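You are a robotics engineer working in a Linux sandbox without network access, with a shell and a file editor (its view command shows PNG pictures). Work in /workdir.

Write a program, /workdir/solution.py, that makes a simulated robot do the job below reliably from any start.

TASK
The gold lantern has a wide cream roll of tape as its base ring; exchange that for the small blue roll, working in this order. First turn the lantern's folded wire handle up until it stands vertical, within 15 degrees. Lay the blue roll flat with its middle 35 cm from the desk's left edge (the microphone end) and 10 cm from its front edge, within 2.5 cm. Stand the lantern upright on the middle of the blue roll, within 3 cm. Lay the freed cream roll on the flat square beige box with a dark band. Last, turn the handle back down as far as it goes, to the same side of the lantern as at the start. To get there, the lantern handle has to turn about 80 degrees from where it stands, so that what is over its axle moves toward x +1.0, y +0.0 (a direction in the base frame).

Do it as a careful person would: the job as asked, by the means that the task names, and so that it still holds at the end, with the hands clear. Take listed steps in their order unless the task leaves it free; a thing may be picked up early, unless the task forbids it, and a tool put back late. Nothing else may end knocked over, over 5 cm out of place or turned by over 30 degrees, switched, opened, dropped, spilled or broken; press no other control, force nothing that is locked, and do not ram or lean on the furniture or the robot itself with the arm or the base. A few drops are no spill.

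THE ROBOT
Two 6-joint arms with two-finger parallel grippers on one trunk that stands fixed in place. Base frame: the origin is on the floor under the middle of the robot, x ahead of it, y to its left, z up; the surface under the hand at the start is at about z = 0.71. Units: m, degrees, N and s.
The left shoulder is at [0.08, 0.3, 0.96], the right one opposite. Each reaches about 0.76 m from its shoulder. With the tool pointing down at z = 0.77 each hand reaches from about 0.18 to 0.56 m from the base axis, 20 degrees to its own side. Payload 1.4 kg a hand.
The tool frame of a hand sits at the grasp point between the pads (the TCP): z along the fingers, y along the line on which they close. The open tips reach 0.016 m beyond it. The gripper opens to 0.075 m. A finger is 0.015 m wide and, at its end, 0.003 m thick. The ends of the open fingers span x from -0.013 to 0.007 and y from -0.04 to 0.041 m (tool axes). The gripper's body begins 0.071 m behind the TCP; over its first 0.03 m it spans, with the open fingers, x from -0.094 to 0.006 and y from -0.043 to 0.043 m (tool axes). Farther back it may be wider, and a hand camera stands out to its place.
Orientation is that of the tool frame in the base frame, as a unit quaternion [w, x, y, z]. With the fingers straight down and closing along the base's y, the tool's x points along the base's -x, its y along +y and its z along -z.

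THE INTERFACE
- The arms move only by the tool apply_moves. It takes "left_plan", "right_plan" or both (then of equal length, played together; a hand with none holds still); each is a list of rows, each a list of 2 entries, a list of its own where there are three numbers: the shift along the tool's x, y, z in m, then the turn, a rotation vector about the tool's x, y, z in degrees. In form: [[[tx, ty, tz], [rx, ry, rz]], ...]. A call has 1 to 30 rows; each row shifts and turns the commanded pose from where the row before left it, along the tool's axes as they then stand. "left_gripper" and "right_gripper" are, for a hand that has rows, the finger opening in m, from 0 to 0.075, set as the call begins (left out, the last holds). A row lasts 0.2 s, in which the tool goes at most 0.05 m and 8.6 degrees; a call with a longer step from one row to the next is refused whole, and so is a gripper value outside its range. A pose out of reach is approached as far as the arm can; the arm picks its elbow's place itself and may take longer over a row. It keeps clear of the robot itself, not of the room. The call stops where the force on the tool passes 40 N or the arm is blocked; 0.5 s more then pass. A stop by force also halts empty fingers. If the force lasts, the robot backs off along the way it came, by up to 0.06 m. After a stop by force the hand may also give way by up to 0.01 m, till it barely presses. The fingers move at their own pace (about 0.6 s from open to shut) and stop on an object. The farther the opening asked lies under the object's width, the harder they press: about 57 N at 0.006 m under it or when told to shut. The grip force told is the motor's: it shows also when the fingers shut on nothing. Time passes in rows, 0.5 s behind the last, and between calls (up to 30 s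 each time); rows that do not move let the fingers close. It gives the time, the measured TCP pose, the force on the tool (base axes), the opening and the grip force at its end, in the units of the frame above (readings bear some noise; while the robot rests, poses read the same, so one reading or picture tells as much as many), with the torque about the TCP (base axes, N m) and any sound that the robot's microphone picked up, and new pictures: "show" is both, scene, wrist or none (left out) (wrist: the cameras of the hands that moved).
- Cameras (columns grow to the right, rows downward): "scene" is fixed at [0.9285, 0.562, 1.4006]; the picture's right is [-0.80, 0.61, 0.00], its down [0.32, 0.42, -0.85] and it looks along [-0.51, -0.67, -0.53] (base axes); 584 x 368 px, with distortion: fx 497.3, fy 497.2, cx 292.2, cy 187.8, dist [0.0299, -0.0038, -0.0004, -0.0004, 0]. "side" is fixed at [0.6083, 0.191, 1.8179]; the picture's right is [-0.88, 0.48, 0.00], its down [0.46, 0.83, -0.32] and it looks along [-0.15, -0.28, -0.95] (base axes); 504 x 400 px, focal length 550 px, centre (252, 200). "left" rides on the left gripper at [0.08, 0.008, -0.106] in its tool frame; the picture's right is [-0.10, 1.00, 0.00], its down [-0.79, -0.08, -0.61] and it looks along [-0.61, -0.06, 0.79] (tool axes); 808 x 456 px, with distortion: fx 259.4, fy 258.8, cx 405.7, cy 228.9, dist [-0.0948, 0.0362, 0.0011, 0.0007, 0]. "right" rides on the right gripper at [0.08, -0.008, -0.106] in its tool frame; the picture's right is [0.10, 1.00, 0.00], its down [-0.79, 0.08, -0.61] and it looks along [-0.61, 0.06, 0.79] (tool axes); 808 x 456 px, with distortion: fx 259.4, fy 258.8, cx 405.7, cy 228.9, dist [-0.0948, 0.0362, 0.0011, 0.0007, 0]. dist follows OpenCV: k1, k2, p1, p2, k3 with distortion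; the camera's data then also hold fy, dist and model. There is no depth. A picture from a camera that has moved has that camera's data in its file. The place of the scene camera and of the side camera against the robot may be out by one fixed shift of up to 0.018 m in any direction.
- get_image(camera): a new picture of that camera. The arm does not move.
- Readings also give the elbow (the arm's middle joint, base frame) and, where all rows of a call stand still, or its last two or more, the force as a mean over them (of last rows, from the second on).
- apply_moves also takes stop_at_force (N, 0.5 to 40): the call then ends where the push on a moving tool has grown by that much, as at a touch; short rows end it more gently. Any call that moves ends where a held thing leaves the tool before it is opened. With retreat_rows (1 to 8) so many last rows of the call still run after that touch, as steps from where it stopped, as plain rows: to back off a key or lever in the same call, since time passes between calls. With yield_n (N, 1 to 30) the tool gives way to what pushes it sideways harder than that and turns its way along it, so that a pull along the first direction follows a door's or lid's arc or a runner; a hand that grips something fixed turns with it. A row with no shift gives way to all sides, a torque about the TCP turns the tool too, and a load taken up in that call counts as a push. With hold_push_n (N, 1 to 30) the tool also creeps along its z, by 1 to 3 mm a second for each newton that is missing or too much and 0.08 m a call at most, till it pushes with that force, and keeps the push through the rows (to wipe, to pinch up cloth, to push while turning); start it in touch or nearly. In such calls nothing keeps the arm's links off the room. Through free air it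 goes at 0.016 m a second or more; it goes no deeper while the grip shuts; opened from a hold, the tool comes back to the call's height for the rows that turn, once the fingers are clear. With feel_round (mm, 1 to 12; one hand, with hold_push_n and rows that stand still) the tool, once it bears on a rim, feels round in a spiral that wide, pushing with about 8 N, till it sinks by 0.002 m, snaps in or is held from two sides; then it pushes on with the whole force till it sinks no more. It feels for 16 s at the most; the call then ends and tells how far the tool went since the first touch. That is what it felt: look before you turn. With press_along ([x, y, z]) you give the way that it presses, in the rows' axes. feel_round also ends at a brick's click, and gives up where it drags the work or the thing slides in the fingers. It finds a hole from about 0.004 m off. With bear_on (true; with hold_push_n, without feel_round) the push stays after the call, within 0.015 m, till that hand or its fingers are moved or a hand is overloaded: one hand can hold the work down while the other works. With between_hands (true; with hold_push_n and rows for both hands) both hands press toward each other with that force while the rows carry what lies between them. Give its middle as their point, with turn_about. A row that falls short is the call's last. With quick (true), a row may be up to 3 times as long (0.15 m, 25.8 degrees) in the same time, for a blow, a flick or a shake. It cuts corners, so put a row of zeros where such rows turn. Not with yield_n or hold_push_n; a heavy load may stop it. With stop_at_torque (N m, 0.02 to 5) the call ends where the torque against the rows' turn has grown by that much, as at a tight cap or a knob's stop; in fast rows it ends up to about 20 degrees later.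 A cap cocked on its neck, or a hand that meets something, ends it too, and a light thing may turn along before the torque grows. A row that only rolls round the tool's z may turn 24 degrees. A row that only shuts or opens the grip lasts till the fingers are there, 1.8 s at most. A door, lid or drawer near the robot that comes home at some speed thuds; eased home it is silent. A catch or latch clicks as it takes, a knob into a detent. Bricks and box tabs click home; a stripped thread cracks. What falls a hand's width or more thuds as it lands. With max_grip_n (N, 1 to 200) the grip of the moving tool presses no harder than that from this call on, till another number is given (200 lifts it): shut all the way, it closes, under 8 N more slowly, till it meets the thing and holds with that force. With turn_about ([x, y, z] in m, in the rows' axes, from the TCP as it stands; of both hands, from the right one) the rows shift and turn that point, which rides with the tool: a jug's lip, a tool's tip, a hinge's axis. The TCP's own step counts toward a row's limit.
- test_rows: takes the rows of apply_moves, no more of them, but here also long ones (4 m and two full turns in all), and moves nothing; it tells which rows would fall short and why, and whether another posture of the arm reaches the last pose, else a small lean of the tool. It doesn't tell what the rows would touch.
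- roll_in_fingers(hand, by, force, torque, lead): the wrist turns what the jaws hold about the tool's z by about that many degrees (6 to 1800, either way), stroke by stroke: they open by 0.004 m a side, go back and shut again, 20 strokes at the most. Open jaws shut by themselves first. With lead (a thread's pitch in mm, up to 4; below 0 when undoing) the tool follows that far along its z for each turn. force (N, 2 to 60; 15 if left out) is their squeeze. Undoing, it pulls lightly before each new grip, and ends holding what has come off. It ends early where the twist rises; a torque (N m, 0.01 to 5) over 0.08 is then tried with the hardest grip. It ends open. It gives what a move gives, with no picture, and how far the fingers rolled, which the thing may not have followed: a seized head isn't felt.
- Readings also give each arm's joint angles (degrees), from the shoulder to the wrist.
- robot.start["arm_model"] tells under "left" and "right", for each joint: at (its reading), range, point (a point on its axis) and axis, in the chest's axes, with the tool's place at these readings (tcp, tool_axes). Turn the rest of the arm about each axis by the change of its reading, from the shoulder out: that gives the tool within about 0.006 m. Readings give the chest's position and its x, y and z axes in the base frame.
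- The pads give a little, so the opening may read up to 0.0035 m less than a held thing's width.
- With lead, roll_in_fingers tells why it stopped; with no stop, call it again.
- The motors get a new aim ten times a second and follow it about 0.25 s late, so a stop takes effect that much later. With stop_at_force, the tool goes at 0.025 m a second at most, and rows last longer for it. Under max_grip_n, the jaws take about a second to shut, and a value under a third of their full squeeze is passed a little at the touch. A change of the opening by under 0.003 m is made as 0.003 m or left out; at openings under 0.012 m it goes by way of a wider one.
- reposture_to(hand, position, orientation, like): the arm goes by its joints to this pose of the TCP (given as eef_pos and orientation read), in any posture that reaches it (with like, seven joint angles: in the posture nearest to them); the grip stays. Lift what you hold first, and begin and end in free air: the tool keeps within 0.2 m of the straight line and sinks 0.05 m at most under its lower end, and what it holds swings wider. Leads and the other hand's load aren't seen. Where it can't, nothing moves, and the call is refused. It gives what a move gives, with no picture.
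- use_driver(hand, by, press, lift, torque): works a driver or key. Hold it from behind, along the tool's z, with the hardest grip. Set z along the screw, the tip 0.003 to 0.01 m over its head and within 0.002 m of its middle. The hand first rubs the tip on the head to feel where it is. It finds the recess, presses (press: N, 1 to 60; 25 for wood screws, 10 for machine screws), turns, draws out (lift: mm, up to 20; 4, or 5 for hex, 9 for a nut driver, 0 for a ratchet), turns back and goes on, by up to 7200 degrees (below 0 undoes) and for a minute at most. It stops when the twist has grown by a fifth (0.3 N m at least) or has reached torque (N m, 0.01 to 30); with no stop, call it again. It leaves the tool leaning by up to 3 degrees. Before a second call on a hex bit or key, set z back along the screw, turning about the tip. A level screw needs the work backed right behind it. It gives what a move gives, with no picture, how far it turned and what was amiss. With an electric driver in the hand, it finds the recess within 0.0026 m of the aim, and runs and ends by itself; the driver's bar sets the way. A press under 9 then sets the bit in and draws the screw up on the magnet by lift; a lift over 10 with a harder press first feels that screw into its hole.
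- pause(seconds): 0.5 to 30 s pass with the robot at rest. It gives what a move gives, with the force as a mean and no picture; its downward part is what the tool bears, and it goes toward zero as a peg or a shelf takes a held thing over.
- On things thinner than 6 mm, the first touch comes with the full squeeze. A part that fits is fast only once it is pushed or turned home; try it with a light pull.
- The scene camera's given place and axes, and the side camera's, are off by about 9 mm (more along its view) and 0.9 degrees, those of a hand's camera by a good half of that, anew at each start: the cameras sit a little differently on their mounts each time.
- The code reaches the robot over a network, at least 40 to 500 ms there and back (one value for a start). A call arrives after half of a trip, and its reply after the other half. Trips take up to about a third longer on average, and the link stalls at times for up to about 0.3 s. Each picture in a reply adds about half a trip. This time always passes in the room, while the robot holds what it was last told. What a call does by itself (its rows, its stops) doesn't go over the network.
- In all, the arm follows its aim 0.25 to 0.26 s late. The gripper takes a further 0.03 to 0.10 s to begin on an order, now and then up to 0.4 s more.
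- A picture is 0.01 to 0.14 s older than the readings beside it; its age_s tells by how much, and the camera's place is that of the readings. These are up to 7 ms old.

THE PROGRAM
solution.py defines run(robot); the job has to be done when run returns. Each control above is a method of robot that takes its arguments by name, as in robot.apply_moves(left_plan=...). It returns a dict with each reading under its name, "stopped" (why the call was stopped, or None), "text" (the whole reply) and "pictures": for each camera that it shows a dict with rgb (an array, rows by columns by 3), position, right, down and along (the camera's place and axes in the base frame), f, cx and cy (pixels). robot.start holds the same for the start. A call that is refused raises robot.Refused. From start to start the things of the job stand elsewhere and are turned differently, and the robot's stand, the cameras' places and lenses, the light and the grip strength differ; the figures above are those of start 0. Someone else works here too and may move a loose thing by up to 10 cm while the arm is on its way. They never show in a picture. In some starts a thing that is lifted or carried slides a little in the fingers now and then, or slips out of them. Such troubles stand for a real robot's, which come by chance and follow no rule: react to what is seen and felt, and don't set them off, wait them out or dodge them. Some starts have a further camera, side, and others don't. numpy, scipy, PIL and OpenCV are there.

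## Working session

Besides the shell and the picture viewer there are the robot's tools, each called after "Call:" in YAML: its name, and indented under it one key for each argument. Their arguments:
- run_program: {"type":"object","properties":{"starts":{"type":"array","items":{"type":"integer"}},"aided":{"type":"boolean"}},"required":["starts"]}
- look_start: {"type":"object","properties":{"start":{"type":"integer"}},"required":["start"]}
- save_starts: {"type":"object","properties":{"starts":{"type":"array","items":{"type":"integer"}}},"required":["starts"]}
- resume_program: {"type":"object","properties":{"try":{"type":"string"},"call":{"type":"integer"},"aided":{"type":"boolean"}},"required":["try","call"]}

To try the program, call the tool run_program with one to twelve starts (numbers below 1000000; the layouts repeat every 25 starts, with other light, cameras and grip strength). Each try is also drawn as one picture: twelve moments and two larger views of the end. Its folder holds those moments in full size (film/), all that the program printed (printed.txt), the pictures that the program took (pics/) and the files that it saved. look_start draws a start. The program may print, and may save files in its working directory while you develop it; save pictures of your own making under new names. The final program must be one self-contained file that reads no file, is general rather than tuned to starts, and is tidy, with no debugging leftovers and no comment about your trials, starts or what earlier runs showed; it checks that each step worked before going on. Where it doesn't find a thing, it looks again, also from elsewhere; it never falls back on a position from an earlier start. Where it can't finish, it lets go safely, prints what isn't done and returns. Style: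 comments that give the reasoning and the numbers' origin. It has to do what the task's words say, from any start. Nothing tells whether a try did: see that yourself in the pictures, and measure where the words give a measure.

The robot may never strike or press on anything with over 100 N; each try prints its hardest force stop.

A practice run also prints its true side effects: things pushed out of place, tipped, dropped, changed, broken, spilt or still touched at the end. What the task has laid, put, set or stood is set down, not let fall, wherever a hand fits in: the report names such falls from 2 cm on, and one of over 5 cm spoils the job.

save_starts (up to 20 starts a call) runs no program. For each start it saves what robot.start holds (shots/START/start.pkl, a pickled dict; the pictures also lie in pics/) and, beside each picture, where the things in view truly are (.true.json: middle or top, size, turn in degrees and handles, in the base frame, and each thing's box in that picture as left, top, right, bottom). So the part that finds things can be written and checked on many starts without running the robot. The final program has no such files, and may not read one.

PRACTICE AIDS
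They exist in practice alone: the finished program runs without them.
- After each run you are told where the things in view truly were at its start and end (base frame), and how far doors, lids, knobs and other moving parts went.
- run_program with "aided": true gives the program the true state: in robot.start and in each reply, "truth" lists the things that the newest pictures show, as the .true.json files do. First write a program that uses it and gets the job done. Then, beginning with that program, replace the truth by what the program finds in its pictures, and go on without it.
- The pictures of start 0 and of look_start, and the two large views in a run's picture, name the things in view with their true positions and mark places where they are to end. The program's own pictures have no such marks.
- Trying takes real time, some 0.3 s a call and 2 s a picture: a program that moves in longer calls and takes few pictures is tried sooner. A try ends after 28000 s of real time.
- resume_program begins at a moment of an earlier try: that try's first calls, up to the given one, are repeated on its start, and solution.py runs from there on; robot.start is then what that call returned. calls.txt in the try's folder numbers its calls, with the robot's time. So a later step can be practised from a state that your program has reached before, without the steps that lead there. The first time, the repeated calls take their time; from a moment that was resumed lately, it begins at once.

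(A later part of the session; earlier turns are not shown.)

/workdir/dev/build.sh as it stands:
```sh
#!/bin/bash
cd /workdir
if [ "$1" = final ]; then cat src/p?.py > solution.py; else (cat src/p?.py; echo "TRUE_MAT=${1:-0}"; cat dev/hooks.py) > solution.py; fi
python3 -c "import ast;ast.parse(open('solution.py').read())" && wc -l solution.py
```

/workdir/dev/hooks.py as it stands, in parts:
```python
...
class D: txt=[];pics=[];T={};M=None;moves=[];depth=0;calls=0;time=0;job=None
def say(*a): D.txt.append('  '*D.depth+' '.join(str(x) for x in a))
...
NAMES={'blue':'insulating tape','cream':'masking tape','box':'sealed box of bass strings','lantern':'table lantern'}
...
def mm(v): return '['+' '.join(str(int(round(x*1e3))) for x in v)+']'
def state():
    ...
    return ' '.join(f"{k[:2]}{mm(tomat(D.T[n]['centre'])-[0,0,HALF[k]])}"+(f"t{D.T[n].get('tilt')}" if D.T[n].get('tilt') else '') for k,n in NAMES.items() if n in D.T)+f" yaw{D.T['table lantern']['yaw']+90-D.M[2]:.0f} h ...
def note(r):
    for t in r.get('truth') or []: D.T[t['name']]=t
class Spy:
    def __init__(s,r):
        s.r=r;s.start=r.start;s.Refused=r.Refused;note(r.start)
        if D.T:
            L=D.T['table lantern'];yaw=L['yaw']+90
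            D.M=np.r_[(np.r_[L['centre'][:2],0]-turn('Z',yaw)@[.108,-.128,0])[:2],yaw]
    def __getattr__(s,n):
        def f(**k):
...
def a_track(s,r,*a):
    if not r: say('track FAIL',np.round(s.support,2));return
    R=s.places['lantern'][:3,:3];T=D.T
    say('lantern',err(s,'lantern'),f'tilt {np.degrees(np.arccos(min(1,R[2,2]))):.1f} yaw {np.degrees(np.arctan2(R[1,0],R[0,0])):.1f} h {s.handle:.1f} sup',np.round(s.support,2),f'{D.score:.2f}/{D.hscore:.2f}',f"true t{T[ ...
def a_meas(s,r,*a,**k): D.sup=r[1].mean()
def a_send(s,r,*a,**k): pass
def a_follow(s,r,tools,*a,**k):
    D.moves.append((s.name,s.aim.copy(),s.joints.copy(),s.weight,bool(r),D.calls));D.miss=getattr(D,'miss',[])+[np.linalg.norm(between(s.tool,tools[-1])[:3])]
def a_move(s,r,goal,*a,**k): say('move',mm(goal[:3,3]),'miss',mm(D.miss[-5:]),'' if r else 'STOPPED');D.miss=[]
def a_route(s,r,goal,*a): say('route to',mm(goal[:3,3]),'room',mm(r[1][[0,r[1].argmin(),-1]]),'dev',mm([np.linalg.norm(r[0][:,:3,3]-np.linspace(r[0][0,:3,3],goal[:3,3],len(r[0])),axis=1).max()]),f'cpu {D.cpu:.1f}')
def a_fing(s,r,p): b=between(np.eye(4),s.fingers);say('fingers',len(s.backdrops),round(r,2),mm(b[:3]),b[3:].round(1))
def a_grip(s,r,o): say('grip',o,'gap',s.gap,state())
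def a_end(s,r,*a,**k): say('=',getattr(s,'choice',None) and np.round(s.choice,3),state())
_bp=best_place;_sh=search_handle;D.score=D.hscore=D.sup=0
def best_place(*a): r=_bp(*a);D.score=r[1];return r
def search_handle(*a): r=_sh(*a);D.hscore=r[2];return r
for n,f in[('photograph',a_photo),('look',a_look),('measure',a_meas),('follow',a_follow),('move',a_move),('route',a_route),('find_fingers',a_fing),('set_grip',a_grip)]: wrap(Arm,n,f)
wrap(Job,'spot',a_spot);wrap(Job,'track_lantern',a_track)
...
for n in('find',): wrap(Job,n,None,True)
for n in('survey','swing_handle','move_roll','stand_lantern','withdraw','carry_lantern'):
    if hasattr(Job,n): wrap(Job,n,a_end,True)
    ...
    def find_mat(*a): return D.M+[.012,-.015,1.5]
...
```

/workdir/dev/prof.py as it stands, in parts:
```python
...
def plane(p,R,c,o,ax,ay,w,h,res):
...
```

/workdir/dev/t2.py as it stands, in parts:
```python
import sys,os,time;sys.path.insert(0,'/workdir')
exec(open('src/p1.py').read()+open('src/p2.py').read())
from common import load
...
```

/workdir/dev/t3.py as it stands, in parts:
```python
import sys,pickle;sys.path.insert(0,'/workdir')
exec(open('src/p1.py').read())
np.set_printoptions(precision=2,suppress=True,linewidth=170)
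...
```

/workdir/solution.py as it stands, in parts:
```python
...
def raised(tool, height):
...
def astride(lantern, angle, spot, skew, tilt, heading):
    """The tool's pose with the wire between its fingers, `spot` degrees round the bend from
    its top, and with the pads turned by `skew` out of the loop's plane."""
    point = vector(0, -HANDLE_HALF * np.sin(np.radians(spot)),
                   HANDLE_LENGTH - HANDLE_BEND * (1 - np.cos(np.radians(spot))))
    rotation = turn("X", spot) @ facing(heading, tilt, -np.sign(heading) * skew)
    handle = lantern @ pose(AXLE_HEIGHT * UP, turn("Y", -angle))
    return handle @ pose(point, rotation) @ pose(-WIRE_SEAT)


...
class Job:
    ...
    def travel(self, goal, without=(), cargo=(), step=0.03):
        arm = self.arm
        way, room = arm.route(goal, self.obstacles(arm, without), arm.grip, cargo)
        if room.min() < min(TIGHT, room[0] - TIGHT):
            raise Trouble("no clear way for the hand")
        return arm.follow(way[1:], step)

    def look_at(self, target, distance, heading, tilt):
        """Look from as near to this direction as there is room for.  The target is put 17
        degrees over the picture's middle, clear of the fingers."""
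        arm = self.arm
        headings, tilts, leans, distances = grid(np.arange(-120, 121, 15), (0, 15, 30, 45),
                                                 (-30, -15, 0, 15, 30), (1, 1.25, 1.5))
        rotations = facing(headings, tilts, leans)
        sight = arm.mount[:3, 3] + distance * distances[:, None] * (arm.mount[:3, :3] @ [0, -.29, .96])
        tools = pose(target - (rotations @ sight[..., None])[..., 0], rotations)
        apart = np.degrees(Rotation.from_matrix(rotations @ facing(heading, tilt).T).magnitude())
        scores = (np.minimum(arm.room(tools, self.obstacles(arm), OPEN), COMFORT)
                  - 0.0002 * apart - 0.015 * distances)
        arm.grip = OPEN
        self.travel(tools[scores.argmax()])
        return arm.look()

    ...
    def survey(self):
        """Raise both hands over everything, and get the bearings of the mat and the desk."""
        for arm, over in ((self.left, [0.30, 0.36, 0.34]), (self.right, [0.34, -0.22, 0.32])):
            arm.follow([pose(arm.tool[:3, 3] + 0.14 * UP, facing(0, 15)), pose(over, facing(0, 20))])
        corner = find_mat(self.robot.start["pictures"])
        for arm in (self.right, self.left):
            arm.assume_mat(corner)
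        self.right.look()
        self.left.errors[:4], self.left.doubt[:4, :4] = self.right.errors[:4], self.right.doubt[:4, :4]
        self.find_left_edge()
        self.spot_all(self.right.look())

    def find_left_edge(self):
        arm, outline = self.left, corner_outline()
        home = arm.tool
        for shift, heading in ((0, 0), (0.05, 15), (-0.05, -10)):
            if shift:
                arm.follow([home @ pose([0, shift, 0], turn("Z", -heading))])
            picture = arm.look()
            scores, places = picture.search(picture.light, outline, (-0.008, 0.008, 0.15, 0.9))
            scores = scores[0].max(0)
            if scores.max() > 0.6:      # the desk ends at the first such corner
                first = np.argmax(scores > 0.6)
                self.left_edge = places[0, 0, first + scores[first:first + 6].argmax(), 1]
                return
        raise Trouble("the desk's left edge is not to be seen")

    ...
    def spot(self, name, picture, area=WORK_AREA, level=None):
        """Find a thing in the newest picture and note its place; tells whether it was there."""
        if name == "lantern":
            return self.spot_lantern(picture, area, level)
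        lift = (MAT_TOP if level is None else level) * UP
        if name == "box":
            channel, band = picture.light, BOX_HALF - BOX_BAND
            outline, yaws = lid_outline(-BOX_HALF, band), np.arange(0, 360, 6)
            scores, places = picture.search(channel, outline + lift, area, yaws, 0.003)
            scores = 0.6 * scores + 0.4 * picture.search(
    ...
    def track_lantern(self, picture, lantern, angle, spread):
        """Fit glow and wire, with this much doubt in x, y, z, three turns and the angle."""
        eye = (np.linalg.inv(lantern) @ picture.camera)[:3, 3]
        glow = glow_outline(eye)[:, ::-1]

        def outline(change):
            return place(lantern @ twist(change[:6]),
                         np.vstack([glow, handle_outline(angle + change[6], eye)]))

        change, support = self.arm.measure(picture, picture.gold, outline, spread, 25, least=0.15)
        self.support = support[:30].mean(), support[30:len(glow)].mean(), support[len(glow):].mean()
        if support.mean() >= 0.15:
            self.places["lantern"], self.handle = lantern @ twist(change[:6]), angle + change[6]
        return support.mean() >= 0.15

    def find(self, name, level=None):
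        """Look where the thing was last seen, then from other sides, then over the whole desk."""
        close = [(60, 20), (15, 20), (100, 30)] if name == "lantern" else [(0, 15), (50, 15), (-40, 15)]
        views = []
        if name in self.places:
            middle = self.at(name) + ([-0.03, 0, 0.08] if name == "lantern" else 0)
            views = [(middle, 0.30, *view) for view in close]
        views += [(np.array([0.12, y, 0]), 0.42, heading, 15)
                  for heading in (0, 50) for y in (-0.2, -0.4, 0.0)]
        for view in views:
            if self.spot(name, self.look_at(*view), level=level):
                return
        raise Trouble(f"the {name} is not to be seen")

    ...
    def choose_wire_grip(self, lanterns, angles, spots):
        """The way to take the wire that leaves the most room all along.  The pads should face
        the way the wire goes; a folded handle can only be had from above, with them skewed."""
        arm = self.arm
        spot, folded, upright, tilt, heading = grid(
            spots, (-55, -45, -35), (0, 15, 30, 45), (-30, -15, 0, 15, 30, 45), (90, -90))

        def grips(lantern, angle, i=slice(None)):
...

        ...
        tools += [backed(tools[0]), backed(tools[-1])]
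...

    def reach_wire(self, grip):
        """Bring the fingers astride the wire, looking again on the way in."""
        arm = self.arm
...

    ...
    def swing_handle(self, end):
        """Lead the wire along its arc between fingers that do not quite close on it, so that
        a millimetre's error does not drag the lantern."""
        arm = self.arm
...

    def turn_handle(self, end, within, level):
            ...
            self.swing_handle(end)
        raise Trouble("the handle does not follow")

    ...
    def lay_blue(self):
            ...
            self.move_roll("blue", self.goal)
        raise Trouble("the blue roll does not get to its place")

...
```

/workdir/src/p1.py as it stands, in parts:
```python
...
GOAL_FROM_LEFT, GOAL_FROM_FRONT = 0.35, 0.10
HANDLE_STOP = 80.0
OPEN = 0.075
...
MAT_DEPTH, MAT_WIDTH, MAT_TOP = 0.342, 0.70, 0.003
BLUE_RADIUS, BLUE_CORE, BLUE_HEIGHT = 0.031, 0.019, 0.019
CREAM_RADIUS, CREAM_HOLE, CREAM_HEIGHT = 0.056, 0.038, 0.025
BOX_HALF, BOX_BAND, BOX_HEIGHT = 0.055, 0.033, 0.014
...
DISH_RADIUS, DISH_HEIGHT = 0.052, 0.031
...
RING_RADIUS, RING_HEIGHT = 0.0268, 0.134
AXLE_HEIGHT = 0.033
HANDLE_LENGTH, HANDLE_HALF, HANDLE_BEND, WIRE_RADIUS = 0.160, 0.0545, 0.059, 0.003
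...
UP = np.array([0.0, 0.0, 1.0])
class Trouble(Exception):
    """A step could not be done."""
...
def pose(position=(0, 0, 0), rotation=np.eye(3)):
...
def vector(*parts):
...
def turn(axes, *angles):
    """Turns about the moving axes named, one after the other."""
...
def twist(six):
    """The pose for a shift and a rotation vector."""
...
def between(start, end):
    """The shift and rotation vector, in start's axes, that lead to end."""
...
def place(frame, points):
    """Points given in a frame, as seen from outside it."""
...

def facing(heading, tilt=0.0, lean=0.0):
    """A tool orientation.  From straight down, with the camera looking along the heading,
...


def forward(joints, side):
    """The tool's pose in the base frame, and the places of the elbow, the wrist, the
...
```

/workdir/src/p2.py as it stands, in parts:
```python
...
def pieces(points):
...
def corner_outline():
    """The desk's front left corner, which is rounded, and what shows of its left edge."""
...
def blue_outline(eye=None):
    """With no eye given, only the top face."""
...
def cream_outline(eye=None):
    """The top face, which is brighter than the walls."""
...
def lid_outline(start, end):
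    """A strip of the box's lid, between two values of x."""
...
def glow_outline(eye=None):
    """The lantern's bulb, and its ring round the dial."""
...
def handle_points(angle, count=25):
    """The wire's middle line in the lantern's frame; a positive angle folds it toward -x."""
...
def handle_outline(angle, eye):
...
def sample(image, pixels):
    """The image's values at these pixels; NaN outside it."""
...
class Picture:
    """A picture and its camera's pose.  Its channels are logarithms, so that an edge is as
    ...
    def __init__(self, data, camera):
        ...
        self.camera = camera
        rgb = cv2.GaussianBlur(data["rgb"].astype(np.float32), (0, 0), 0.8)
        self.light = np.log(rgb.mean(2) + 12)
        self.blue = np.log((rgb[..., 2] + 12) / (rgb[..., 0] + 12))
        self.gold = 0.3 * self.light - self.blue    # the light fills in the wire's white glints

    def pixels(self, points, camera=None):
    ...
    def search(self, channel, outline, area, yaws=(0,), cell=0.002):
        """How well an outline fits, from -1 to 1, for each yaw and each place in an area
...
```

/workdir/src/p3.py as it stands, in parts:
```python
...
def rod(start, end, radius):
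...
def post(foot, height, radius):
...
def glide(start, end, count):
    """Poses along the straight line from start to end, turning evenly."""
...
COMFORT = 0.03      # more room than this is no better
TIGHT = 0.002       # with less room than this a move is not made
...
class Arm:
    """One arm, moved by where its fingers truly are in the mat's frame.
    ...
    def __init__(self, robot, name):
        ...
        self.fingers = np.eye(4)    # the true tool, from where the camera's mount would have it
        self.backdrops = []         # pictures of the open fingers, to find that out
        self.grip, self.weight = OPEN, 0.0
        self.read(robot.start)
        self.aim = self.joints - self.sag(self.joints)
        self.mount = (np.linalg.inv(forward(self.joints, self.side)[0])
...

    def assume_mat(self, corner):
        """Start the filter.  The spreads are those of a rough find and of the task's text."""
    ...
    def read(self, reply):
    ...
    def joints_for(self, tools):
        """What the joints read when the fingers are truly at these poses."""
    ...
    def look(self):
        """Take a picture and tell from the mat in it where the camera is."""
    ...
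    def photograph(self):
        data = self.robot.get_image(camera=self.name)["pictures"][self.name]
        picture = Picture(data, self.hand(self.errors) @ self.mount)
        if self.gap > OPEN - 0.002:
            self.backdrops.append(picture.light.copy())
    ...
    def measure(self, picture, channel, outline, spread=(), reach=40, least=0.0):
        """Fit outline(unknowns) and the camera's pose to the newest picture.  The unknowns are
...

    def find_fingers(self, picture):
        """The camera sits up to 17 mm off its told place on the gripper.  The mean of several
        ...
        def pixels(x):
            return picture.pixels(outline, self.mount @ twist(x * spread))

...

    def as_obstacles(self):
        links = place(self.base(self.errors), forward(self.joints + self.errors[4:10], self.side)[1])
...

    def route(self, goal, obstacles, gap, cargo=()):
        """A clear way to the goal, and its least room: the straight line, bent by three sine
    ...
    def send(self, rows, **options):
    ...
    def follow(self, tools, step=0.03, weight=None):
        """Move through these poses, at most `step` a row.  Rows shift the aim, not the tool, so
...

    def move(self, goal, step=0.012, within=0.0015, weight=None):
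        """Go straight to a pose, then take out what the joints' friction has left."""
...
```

View /workdir/pics/v.jpg

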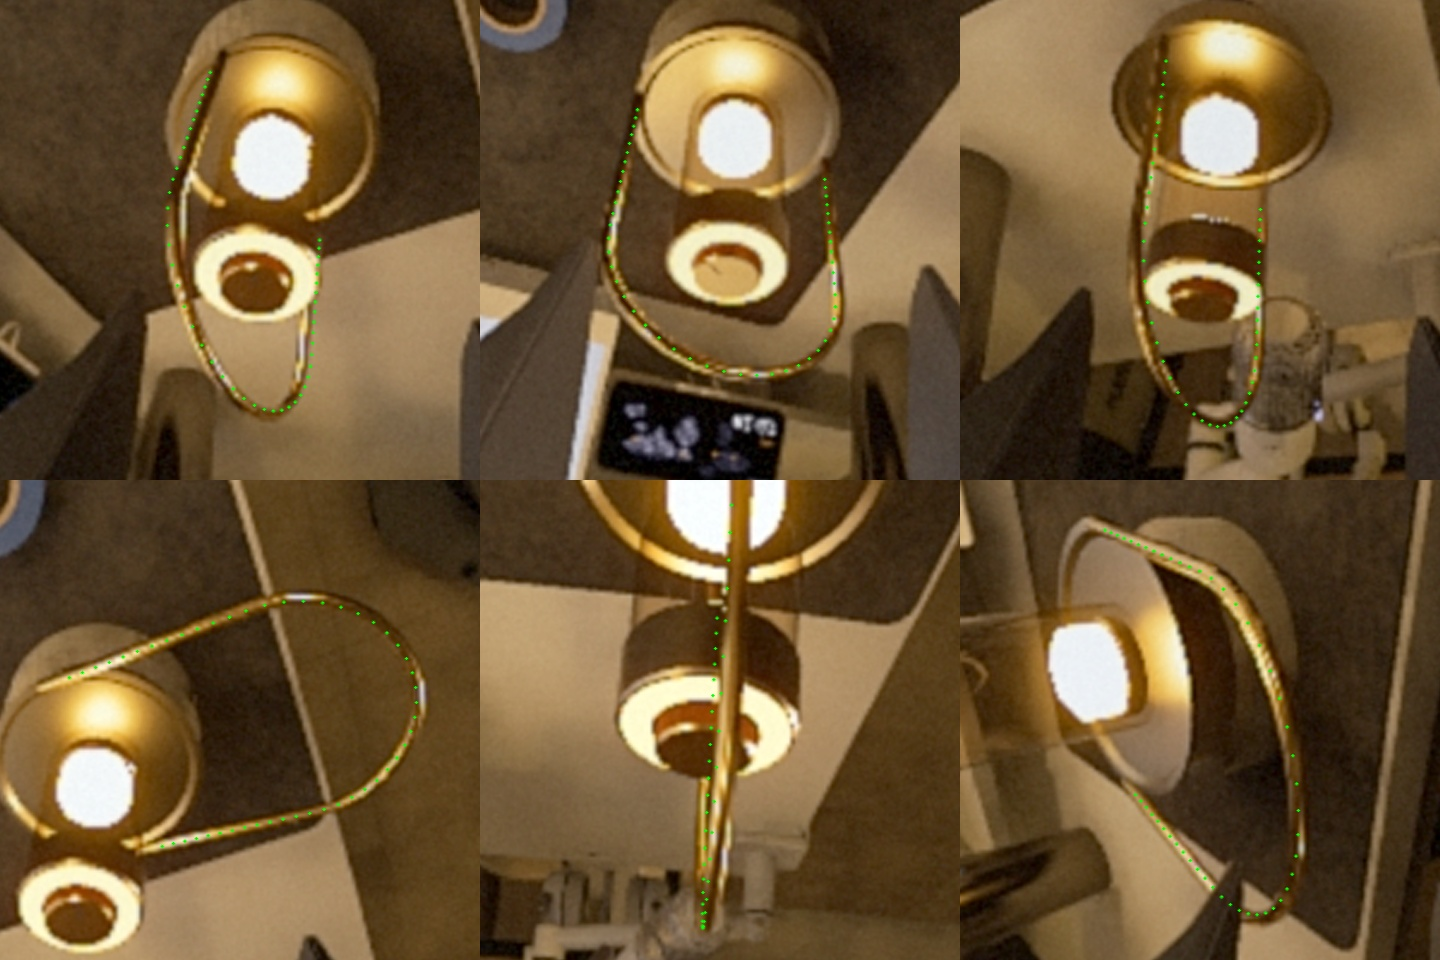

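```bash
cd /workdir && python3 - <<'E'
import re
s=open('src/p2.py').read()
s=s.replace('''        rgb = cv2.GaussianBlur(data["rgb"].astype(np.float32), (0, 0), 0.8)
        self.light = np.log(rgb.mean(2) + 12)
        self.blue = np.log((rgb[..., 2] + 12) / (rgb[..., 0] + 12))
        self.gold = 0.3 * self.light - self.blue    # the light fills in the wire's white glints
''','''        rgb = cv2.GaussianBlur(data["rgb"].astype(np.float32), (0, 0), 0.8) + 12
        red, green, blue = cv2.split(np.log(rgb))
        self.light, self.blue = np.log(rgb.mean(2)), blue - red
        # Closing small dark gaps fills in the white glints on the gold wire.
        self.gold = cv2.morphologyEx(2 * red - 1.45 * green - 0.5 * blue, cv2.MORPH_CLOSE,
                                     cv2.getStructuringElement(cv2.MORPH_ELLIPSE, (5, 5)))
''')
a=s.index('def search_handle');b=s.index('def best_place')
s=s[:a]+'''def search_handle(picture, foot, yaws, angles):
    """For each yaw of the lantern and each angle of its handle, how well the wire lies on a
    gold streak, up to 1."""
    frames = pose(foot, turn("Z", yaws[:, None]))
    points = place(frames, handle_points(angles)).reshape(len(yaws) * len(angles), -1, 3)
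    pixels = picture.pixels(points)
    left = np.gradient(pixels, axis=1)[..., ::-1] * [1, -1]
    distance = np.linalg.norm(points - picture.camera[:3, 3], axis=-1, keepdims=True)
    left *= ((3 + 2 * WIRE_RADIUS * picture.focal[0] / distance)
             / (np.linalg.norm(left, axis=-1, keepdims=True) + 1e-9))
    gold = cv2.GaussianBlur(picture.gold, (0, 0), 1.2)
    beside = np.maximum(sample(gold, pixels + left), sample(gold, pixels - left))
    streak = np.nan_to_num(sample(gold, pixels) - beside)
    return np.clip(streak / 0.2, -0.3, 1).mean(1).reshape(len(yaws), len(angles))


'''+s[b:]
open('src/p2.py','w').write(s)

s=open('src/p3.py').read()
s=s.replace('''        self.grip, self.weight = OPEN, 0.0
        self.read(robot.start)
''','''        self.picture = None         # the newest
        self.grip, self.weight = OPEN, 0.0
        self.read(robot.start)
        self.home = self.joints     # where it waits while the other arm works
''')
s=s.replace('''        picture = Picture(data, self.hand(self.errors) @ self.mount)
''','''        picture = self.picture = Picture(data, self.hand(self.errors) @ self.mount)
''')
s=s.replace('def find_fingers(self, picture):','def find_fingers(self):').replace("return picture.pixels(outline, self.mount @ twist(x * spread))","return self.picture.pixels(outline, self.mount @ twist(x * spread))")
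a=s.index('    def as_obstacles');b=s.index('    def route')
s=s[:a]+'''    def at_home(self):
        """The tool's pose there, and the arm as obstacles."""
        flange, links = forward(self.home + self.errors[4:10], self.side)
        base = self.base(self.errors)
        tool, links = base @ flange @ twist(self.errors[10:]) @ self.fingers, place(base, links)
        hand = place(tool, np.array([[-.02, 0, .02], [-.04, 0, -.17], [.1, 0, -.11]]))
        return tool, [rod(links[0], links[1], 0.045), rod(links[1], links[3], 0.06),
                      rod(hand[0], hand[1], 0.07), rod(hand[1], hand[2], 0.03)]

'''+s[b:]
a=s.index('    def move(')
s=s[:a]+'''    def move(self, goal, step=0.012, within=0.002, weight=None):
        """Go straight to a pose, then take out what the joints' friction has left."""
        for _ in range(3):
            if not self.follow(glide(self.tool, goal, 6)[1:], step, weight):
                return False
            if np.linalg.norm(between(self.tool, goal)[:3]) < within:
                break
        return True

    def set_down(self, depth):
        """Lower the load by about this much, then on in small steps until the hand stays
        behind.  The arm is so soft that such a step presses with less than 2 N."""
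        going = self.follow([raised(self.tool, -depth)], 0.004, weight=0)
        for _ in range(6):
            height = self.tool[2, 3]
            going = going and self.follow([raised(self.tool, -0.005)], 0.004)
            if height - self.tool[2, 3] < 0.002:
                break
        if going:
            self.follow([raised(self.tool, 0.004)], 0.004)

    def set_grip(self, opening):
        self.grip = opening
        self.send([[[0, 0, 0], [0, 0, 0]]] * 4)


'''
open('src/p3.py','w').write(s)
s=open('src/p1.py').read()
s=s.replace('''def facing(''','''def raised(frame, height):
    return pose(height * UP) @ frame


def facing(''')
open('src/p1.py','w').write(s)
E
cat > src/p4.py <<'E'
# ---------------------------------------------------------------- the job

# What is to be kept clear of on this desk, from its front left corner.
FIXTURES = np.array([
    rod([.085, -.277, .128], [.185, -.095, .183], .033),    # microphone
    post([.035, -.098, 0], .115, .035),                     # its clamp
    rod([.035, -.098, .09], [.27, -.068, .118], .022),      # its arm
    rod([.26, -.068, .14], [.175, -.113, .19], .035),       # its forearm
    post([.21, .055, 0], .19, .09),                         # headset
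    post([.321, -.324, 0], .172, .042),                     # tumbler
    rod([.372, -.57, .115], [.372, -.41, .115], .042),      # phone
    rod([.40, -.90, .11], [.40, -.59, .11], .075),          # small screen
    rod([.44, -.60, 0], [1.0, -.60, 0], 2),                 # large screen and all behind it
    post([.207, -1.0, 0], .048, .06),                       # trackball
    post([.089, -1.02, 0], .025, .055)])                    # palm pad

WORK_AREA = np.array([-0.01, 0.34, -0.62, 0.30])
SIZES = {"blue": (BLUE_HEIGHT, BLUE_RADIUS), "cream": (CREAM_HEIGHT, CREAM_RADIUS),
         "box": (BOX_HEIGHT, 1.2 * BOX_HALF), "lantern": (DISH_HEIGHT, DISH_RADIUS)}
LANTERN_WEIGHT = 4.5        # N, as the arm's sag tells it
WIRE_GAP, CAGE_GAP = 0.045, 0.014
WIRE_SEAT = np.array([-0.004, 0, -0.005])   # the wire's place between the fingers, tool axes
ATTEMPTS = 5


def grid(*values):
    return [axis.ravel() for axis in np.meshgrid(*values, indexing="ij")]


def apart(one, other):
    return np.linalg.norm((one - other)[:2])


def yaw_of(frame):
    return np.degrees(np.arctan2(frame[1, 0], frame[0, 0]))


def astride(lantern, angle, spot, skew, tilt, heading):
    """The tool's pose with the wire between its fingers, `spot` degrees round the bend from
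    its top, and with the pads turned by `skew` out of the loop's plane."""
    point = vector(0, -HANDLE_HALF * np.sin(np.radians(spot)),
                   HANDLE_LENGTH - HANDLE_BEND * (1 - np.cos(np.radians(spot))))
    rotation = turn("X", spot) @ facing(heading, tilt, -np.sign(heading) * skew)
    handle = lantern @ pose(AXLE_HEIGHT * UP, turn("Y", -angle))
    return handle @ pose(point, rotation) @ pose(-WIRE_SEAT)


def backed(tool, distance=0.055):
    return tool @ pose(-distance * UP)


class Job:
    def __init__(self, robot):
        self.robot = robot
        self.right, self.left = Arm(robot, "right"), Arm(robot, "left")
        self.arm = self.right       # the one at work; the other waits at home
        self.left_edge = None
        self.places = {}            # the pose of the middle of each thing's foot
        self.handle = None          # its angle, positive to the side where it lay at first

    def at(self, name):
        return self.places[name][:3, 3]

    def other(self, arm):
        return self.left if arm is self.right else self.right

    # Getting about.

    def obstacles(self, arm, without=()):
        found = [*(FIXTURES + np.eye(8)[1] * self.left_edge), *self.other(arm).at_home()[1]]
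        found += [post(self.at(name), *SIZES[name]) for name in self.places if name not in without]
        if "lantern" in self.places and "lantern" not in without:
            foot = self.at("lantern")
            found += [post(foot * [1, 1, 0], foot[2] + DISH_HEIGHT + 0.003, CREAM_RADIUS),
                      post(foot, RING_HEIGHT + 0.008, RING_RADIUS + 0.002)]
            if "handle" not in without:
                wire = place(self.places["lantern"], handle_points(self.handle, 7))
                found += [rod(*ends, 0.006) for ends in pieces(wire[[0, *range(3, 10), -1]])]
        return found

    def travel(self, goal, without=(), cargo=(), step=0.03):
        arm = self.arm
        way, room = arm.route(goal, self.obstacles(arm, without), arm.grip, cargo)
        if room.min() < min(TIGHT, room[0] - TIGHT):
            raise Trouble("no clear way for the hand")
        return arm.follow(way[1:], step)

    def go_home(self):
        self.travel(self.arm.at_home()[0])

    def best_arm(self, plan):
        """Stay with the arm at work, unless it is cramped and the other has more room.
        plan(arm) gives the room and the way to do a thing; this gives the way."""
        room, way = plan(self.arm)
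        if room < 0.012 and plan(self.other(self.arm))[0] > max(room + 0.006, TIGHT):
            self.go_home()
            self.arm = self.other(self.arm)
            for heading in (-30, 0, 30):    # a few views set its model right
                self.look_at(self.at("lantern"), 0.36, heading, 15)
            room, way = plan(self.arm)
        if room < TIGHT:
            raise Trouble("neither hand has room for it")
        return way

    def look_at(self, target, distance, heading, tilt):
        """Look from as near to this direction as there is room for.  The target is put 17
        degrees over the picture's middle, clear of the fingers."""
        arm = self.arm
        headings, tilts, leans, distances = grid(np.arange(-120, 121, 15), (0, 15, 30, 45),
                                                 (-30, -15, 0, 15, 30), (1, 1.25, 1.5))
        rotations = facing(headings, tilts, leans)
        sight = arm.mount[:3, :3] @ [0, -0.29, 0.96]
        aimed = arm.mount[:3, 3] + distance * distances[:, None] * sight
        tools = pose(target - (rotations @ aimed[..., None])[..., 0], rotations)
        turned = np.degrees(Rotation.from_matrix(rotations @ facing(heading, tilt).T).magnitude())
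        scores = (np.minimum(arm.room(tools, self.obstacles(arm), OPEN), COMFORT)
                  - 0.0002 * turned - 0.015 * distances)
        arm.grip = OPEN
        self.travel(tools[scores.argmax()])
        return arm.look()

    # Finding things.

    def survey(self):
        """Raise both hands over everything, and get the bearings of the mat and the desk."""
        for arm, over in ((self.left, [0.30, 0.36, 0.34]), (self.right, [0.34, -0.22, 0.32])):
            arm.follow([pose(arm.tool[:3, 3] + 0.14 * UP, facing(0, 15)), pose(over, facing(0, 20))])
            arm.home = arm.joints
        corner = find_mat(self.robot.start["pictures"])
        for arm in (self.right, self.left):
            arm.assume_mat(corner)
        picture = self.right.look()
        for name in ("lantern", "blue", "box"):
            self.spot(name, picture)
        self.left.errors[:4], self.left.doubt[:4, :4] = self.right.errors[:4], self.right.doubt[:4, :4]
        self.find_left_edge()

    def find_left_edge(self):
        arm, outline = self.left, corner_outline()
        home = arm.tool
        for shift, heading in ((0, 0), (0.05, 15), (-0.05, -10)):
            if shift:
                arm.follow([home @ pose([0, shift, 0], turn("Z", -heading))])
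                arm.home = arm.joints
            picture = arm.look()
            scores, places = picture.search(picture.light, outline, (-0.008, 0.008, 0.15, 0.9))
            scores = scores[0].max(0)
            if scores.max() > 0.6:      # the desk ends at the first such corner
                first = np.argmax(scores > 0.6)
                self.left_edge = places[0, 0, first + scores[first:first + 6].argmax(), 1]
                return
        raise Trouble("the desk's left edge is not to be seen")

    def spot(self, name, picture, area=WORK_AREA, level=None):
        """Find a thing in the newest picture and note its place; tells whether it was there."""
        if name == "lantern":
            return self.spot_lantern(picture)
        lift = (MAT_TOP if level is None else level) * UP
        if name == "box":
            channel, band = picture.light, BOX_HALF - BOX_BAND
            outline, yaws = lid_outline(-BOX_HALF, band), np.arange(0, 360, 6)
            scores, places = picture.search(channel, outline + lift, area, yaws, 0.003)
            scores = 0.6 * scores + 0.4 * picture.search(
                picture.blue, lid_outline(band, BOX_HALF) + lift, area, yaws, 0.003)[0]
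        else:
            channel = picture.blue if name == "blue" else picture.light
            outline = blue_outline() if name == "blue" else cream_outline()
            scores, places = picture.search(channel, outline + lift, area)
        (x, y, yaw), score = best_place(scores, places)
        if score < {"blue": 0.42, "cream": 0.35, "box": 0.5}[name]:
            return False
        foot = np.array([x, y, MAT_TOP * (y < 0) if level is None else level])
        if name == "blue":
            outline = blue_outline(picture.camera[:3, 3] - foot)

        def frame(change):
            return pose(foot + [*change[:2], 0], turn("Z", yaw + change[2]))

        change, support = self.arm.measure(picture, channel, lambda c: place(frame(c), outline),
                                           [0.01, 0.01, 3 * (name == "box")], 15, least=0.2)
        if support.mean() >= 0.2:
            self.places[name] = frame(change)
        return support.mean() >= 0.2

    def spot_lantern(self, picture):
        """Its glow gives the place and the height it stands at; the wire gives the rest."""
        lift = 0.02 * UP
        scores, places = picture.search(picture.light, glow_outline() + lift, WORK_AREA)
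        scores += picture.search(-picture.gold, glow_outline() + lift, WORK_AREA)[0]
        (x, y, _), score = best_place(scores / 2, places)
        if score < 0.48:
            return False
        foot = lift + [x, y, 0]
        outline = glow_outline(picture.camera[:3, 3] - foot)[:, ::-1] + foot
        foot = foot + self.arm.measure(picture, picture.gold, lambda shift: outline + shift,
                                       [0.01, 0.01, 0.012], 15)[0]
        yaws, angles = np.arange(-90, 90, 3.0), np.arange(-86, 87, 2.0)
        known = "lantern" in self.places
        # Seen edge on, the loop fits nearly as well turned; lean toward the yaw it had.
        leaning = 0.002 * abs(yaws[:, None]) * known
        if known:
            yaws += yaw_of(self.places["lantern"])
        scores = search_handle(picture, foot, yaws, angles) - leaning
        if scores.max() < 0.27:
            return False
        yaw, angle = yaws[scores.argmax() // len(angles)], angles[scores.argmax() % len(angles)]
        if not known and angle < 0:
            yaw, angle = yaw + 180, -angle
        return self.track_lantern(picture, pose(foot, turn("Z", yaw)), angle,
                                  [0.004, 0.004, 0.003, 1, 1, 3, 4])

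    def track_lantern(self, picture, lantern, angle, spread):
        """Fit glow and wire, with this much doubt in x, y, z, three turns and the angle."""
        eye = (np.linalg.inv(lantern) @ picture.camera)[:3, 3]
        glow = glow_outline(eye)[:, ::-1]

        def outline(change):
            return place(lantern @ twist(change[:6]),
                         np.vstack([glow, handle_outline(angle + change[6], eye)]))

        change, support = self.arm.measure(picture, picture.gold, outline, spread, 25, least=0.15)
        if support.mean() >= 0.15:
            self.places["lantern"], self.handle = lantern @ twist(change[:6]), angle + change[6]
        return support.mean() >= 0.15

    def find(self, name, level=None):
        """Look where the thing was last seen, then from other sides, then over the whole desk."""
        views = []
        if name in self.places and name == "lantern":
            headings = (60, 30, 0) if self.handle > 40 else (30, 0, 60)
            views = [(self.at(name) + [-0.03, 0, 0.08], 0.30, heading, 20) for heading in headings]
        elif name in self.places:
            views = [(self.at(name), 0.30, heading, 15) for heading in (0, 50, -40)]
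        views += [(np.array([0.12, y, 0]), 0.42, heading, 15)
                  for heading in (0, 50) for y in (-0.2, -0.4, 0.0)]
        for view in views:
            if self.spot(name, self.look_at(*view), level=level):
                return
        raise Trouble(f"the {name} is not to be seen")

    # The handle.

    def choose_wire_grip(self, lanterns, angles, spots):
        """The way to take the wire that leaves the most room all along.  The pads should face
        the way the wire goes; a folded handle can only be had from above, with them skewed."""
        spot, folded, upright, tilt, heading = grid(
            spots, (-55, -45, -35), (0, 15, 30, 45), (-30, -15, 0, 15, 30, 45), (90, -90))

        def grips(lantern, angle, i=slice(None)):
            skew = upright[i] + (folded[i] - upright[i]) * angle / HANDLE_STOP
            return astride(lantern, angle, spot[i], skew, tilt[i], heading[i])

        def plan(arm):
            tools = [grips(*pair) for pair in zip(lanterns, angles)]
            tools += [backed(tools[0]), backed(tools[-1])]
            room = arm.room(np.array(tools), self.obstacles(arm, ("handle",)), WIRE_GAP).min(0)
            best = np.argmax(np.minimum(room, COMFORT) - 0.00015 * (
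                abs(spot) + 1.5 * abs(tilt) + abs(folded + 35) + abs(upright - 30) / 2))
            self.choice = room[best], spot[best], folded[best], upright[best], tilt[best], heading[best]
            return room[best], lambda lantern, angle: grips(lantern, angle, best)

        return self.best_arm(plan)

    def reach_wire(self, grip):
        """Bring the fingers astride the wire, looking again on the way in."""
        arm = self.arm
        arm.find_fingers()
        arm.grip = WIRE_GAP
        self.travel(backed(grip(self.places["lantern"], self.handle)))
        for distance in (0.025, 0):
            if not (self.track_lantern(arm.look(), self.places["lantern"], self.handle,
                                       [0.002, 0.002, 0.001, 0.3, 0.3, 2, 2])
                    and arm.move(backed(grip(self.places["lantern"], self.handle), distance))):
                self.let_go_of_wire()
                return False
        return True

    def let_go_of_wire(self):
        self.arm.set_grip(WIRE_GAP)
        self.arm.follow([backed(self.arm.tool)], 0.012)

    def swing_handle(self, end):
        """Lead the wire along its arc between fingers that do not quite close on it, so that
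        a millimetre's error does not drag the lantern."""
        grip = self.choose_wire_grip([self.places["lantern"]] * 5, np.linspace(self.handle, end, 5),
                                     (0, 30, 60, -30, -60))
        if not self.reach_wire(grip):
            return
        arm = self.arm
        arm.set_grip(CAGE_GAP)
        lantern, start = self.places["lantern"], self.handle
        # The wire trails by half the play in the fingers, which is about 2 degrees.
        beyond = end + np.sign(end - start) * (3.5 if end else 1.5)
        for leg in pieces(np.linspace(start, beyond, int(abs(beyond - start) / 15) + 2)):
            arm.follow([grip(lantern, angle) for angle in np.linspace(*leg, 5)[1:]], 0.008)
        arm.follow([grip(lantern, beyond)], 0.004)
        arm.follow([grip(lantern, end)], 0.004)
        self.handle = end
        self.let_go_of_wire()

    def turn_handle(self, end, within):
        for _ in range(ATTEMPTS):
            self.find("lantern")
            if abs(self.handle - end) < within:
                return
            self.swing_handle(end)
        raise Trouble("the handle does not follow")

    # Carrying.

    def carry(self, name, put, target, over, weight=0.0):
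        """Lift what the fingers hold just clear of the height `over`, and take it to above
        the target, where the tool's pose is `put`.  Tells whether it is still held."""
        arm, (height, radius) = self.arm, SIZES[name]
        angles = np.radians(np.arange(0, 360, 45))
        rim = vector(np.cos(angles), np.sin(angles), 0) * (radius - height / 2) + height / 2 * UP
        cargo = vector(*place(np.linalg.inv(arm.tool), self.at(name) + rim).T, height / 2)
        foot, held = np.linalg.inv(arm.tool) @ self.places[name], arm.gap
        clear = max(over, self.at(name)[2]) + 0.012
        low_things = [other for other in self.places if other == name or other != "lantern"]
        going = (arm.move(raised(arm.tool, clear - self.at(name)[2]), 0.008, 0.004, weight)
                 and self.travel(raised(put, clear - target[2]), low_things, cargo, 0.01))
        self.places[name] = arm.tool @ foot
        return going and arm.gap > held - 0.003

    def move_roll(self, name, target):
        """One try at taking a roll to a place."""
        blue, (height, radius) = name == "blue", SIZES[name]
        # The blue roll goes between the fingers whole; the cream one is taken by its wall.
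        width = 2 * radius if blue else radius - CREAM_HOLE
        opening = min(width + 0.03, OPEN)
        tilts, sides, headings = np.meshgrid(np.arange(15, 66, 5), [0] if blue else [-1, 1],
                                             np.arange(-120, 121, 10), indexing="ij")
        rotations = facing(headings, tilts)
        seat = vector(0, sides * (radius - width / 2), 0.007)
        grips = pose((height / 2 + 0.001) * UP - (rotations @ seat[..., None])[..., 0], rotations)

        def plan(arm):
            """Tilt and side stay; the heading may change on the way, as the roll is round."""
            obstacles = self.obstacles(arm, (name,) if blue else (name, "box"))
            here, there = (np.minimum(COMFORT, np.minimum(*arm.room(
                np.array([pose(foot + lift * UP) @ grips for lift in (0, 0.06)]), obstacles, opening)))
                for foot in (self.at(name), target))
            here, there = here[..., :, None], there[..., None, :]
            before, after = headings[..., :, None], headings[..., None, :]
            room = np.minimum(here, there)
            scores = (room + 0.2 * (here + there) - 0.0002 * abs(tilts - 35)[..., None]
                      - 0.00004 * (abs(before - after) + abs(before) + abs(after)))
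            best = tilt, side, first, last = np.unravel_index(scores.argmax(), scores.shape)
            self.choice = room[best], tilts[tilt, 0, 0], side, headings[0, 0, first], headings[0, 0, last]
            return room[best], (grips[tilt, side, first], pose(target) @ grips[tilt, side, last])

        take, put = self.best_arm(plan)
        arm = self.arm
        arm.find_fingers()
        arm.grip = opening
        self.travel(raised(pose(self.at(name)) @ take, 0.07))
        for lift in (0.035, 0.012):
            near = np.repeat(self.at(name)[:2], 2) + [-0.025, 0.025, -0.025, 0.025]
            if not self.spot(name, arm.look(), near, self.at(name)[2]):
                return
            arm.move(raised(pose(self.at(name)) @ take, lift))
        arm.move(pose(self.at(name)) @ take, 0.006, 0.003)
        arm.set_grip(0)
        if (abs(arm.gap + 0.001 - width) < 0.006
                and self.carry(name, put, target, MAT_TOP + BOX_HEIGHT)):
            arm.look()
            arm.move(raised(put, 0.012), within=0.003)
            arm.set_down(0.01)
            self.places[name] = pose(target)
        arm.set_grip(opening)
        arm.follow([raised(arm.tool, 0.06)], 0.012)

    def move_lantern(self):
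        """One try at taking the lantern by its handle onto the blue roll."""
        target = self.at("blue") + BLUE_HEIGHT * UP
        end = pose(target, turn("Z", yaw_of(self.places["lantern"])))
        grip = self.choose_wire_grip([self.places["lantern"], end], [self.handle] * 2, (0,))
        if not self.reach_wire(grip):
            return
        arm = self.arm
        arm.set_grip(0)
        if (abs(arm.gap - 2 * WIRE_RADIUS) < 0.003 and self.carry(
                "lantern", grip(end, self.handle), target, MAT_TOP + CREAM_HEIGHT, LANTERN_WEIGHT)):
            # It swings and may slide in the fingers, so see where its foot hangs.
            for height in (0.014, 0.010):
                self.track_lantern(arm.look(), self.places["lantern"], self.handle,
                                   [0.006, 0.006, 0.003, 3, 3, 4, 3])
                foot = np.linalg.inv(arm.tool) @ self.places["lantern"]
                arm.move(pose(target + height * UP - self.at("lantern")) @ arm.tool, 0.004, 0.003)
                self.places["lantern"] = arm.tool @ foot
            arm.set_down(0.008)
            self.places["lantern"] = end
        arm.weight = 0.0
        self.let_go_of_wire()

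    # The five steps.  Each looks first, and ends only when a look has shown it done.

    def raise_handle(self):
        self.turn_handle(0, 7)
        self.places["cream"] = pose(self.at("lantern") * [1, 1, 0] + MAT_TOP * UP)

    def lay_blue(self):
        goal = np.array([GOAL_FROM_FRONT, self.left_edge - GOAL_FROM_LEFT, 0])
        for _ in range(ATTEMPTS):
            self.find("blue")
            if apart(self.at("blue"), goal) < 0.011:
                return
            self.move_roll("blue", goal)
        raise Trouble("the blue roll does not get to its place")

    def stand_lantern(self):
        for _ in range(ATTEMPTS):
            self.turn_handle(0, 10)
            if apart(self.at("lantern"), self.at("blue")) < 0.014:
                return
            self.move_lantern()
        raise Trouble("the lantern does not get onto the blue roll")

    def lay_cream(self):
        self.find("box")
        self.find("cream")
        for _ in range(ATTEMPTS):
            self.move_roll("cream", self.at("box") + BOX_HEIGHT * UP)
            on_box = apart(self.at("cream"), self.at("box")) < BOX_HALF
            self.find("cream", MAT_TOP + BOX_HEIGHT * on_box)
            if apart(self.at("cream"), self.at("box")) < 0.015:
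                return
        raise Trouble("the cream roll does not get onto the box")

    def fold_handle(self):
        self.turn_handle(HANDLE_STOP, 3.5)


def run(robot):
    job = Job(robot)
    job.survey()
    job.raise_handle()
    job.lay_blue()
    job.stand_lantern()
    job.lay_cream()
    job.fold_handle()
    job.go_home()
E
python3 - <<'E'
s=open('/workdir/dev/hooks.py').read()
s=s.replace('''def note(r):
    for t in r.get('truth') or []: D.T[t['name']]=t
''','''def note(r):
    for t in r.get('truth') or []:
        o=D.T.get(t['name']);D.T[t['name']]=t
        if o and D.M is not None:
            if t['name']=='lantern dial' and o['now']!=t['now']: say('!! dial',o['now'],t['now'],'call',D.calls)
            if t['name'] not in('lantern dial','lantern handle') and 'centre' in t:
                d=np.subtract(t['centre'],o['centre'])
                if np.linalg.norm(d)>.004 and (D.job.arm.grip>0 or t['name'] not in NAMES.values() or 'box' in t['name']): say('!! moved',t['name'],mm(turn('Z',D.M[2]).T@d),'call',D.calls)
''')
s=s.replace("np.round(s.support,2)","np.round(D.sups,2)").replace("D.sup=r[1].mean()","D.sup=r[1].mean();q=r[1];D.sups=(q[:30].mean(),q[30:60].mean(),q[60:].mean()) if len(q)>60 else 0")
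s=s.replace("D.hscore=r[2]","D.hscore=r.max()").replace("def a_fing(s,r,p)","def a_fing(s,r)")
s=s.replace("'stand_lantern','withdraw','carry_lantern'","'move_lantern','go_home'")
s=s.replace("('set_grip',a_grip)]","('set_grip',a_grip),('set_down',a_down)]").replace("def a_end(","def a_down(s,r,*a): say('down',mm(D.z[-7:]),state())\ndef a_end(")
s=s.replace("D.miss=getattr","D.z=getattr(D,'z',[])+[s.tool[2,3]];D.miss=getattr")
s=s.replace("D.moves.append((s.name,s.aim.copy(),s.joints.copy(),s.weight,bool(r),D.calls))","D.moves.append((s.name,s.aim.copy(),s.joints.copy(),s.weight,bool(r),D.calls,s.grip,s.joints_for(np.array(tools))))")
open('/workdir/dev/hooks.py','w').write(s)
E
dev/build.sh 1
```

```text
1243 solution.py
```

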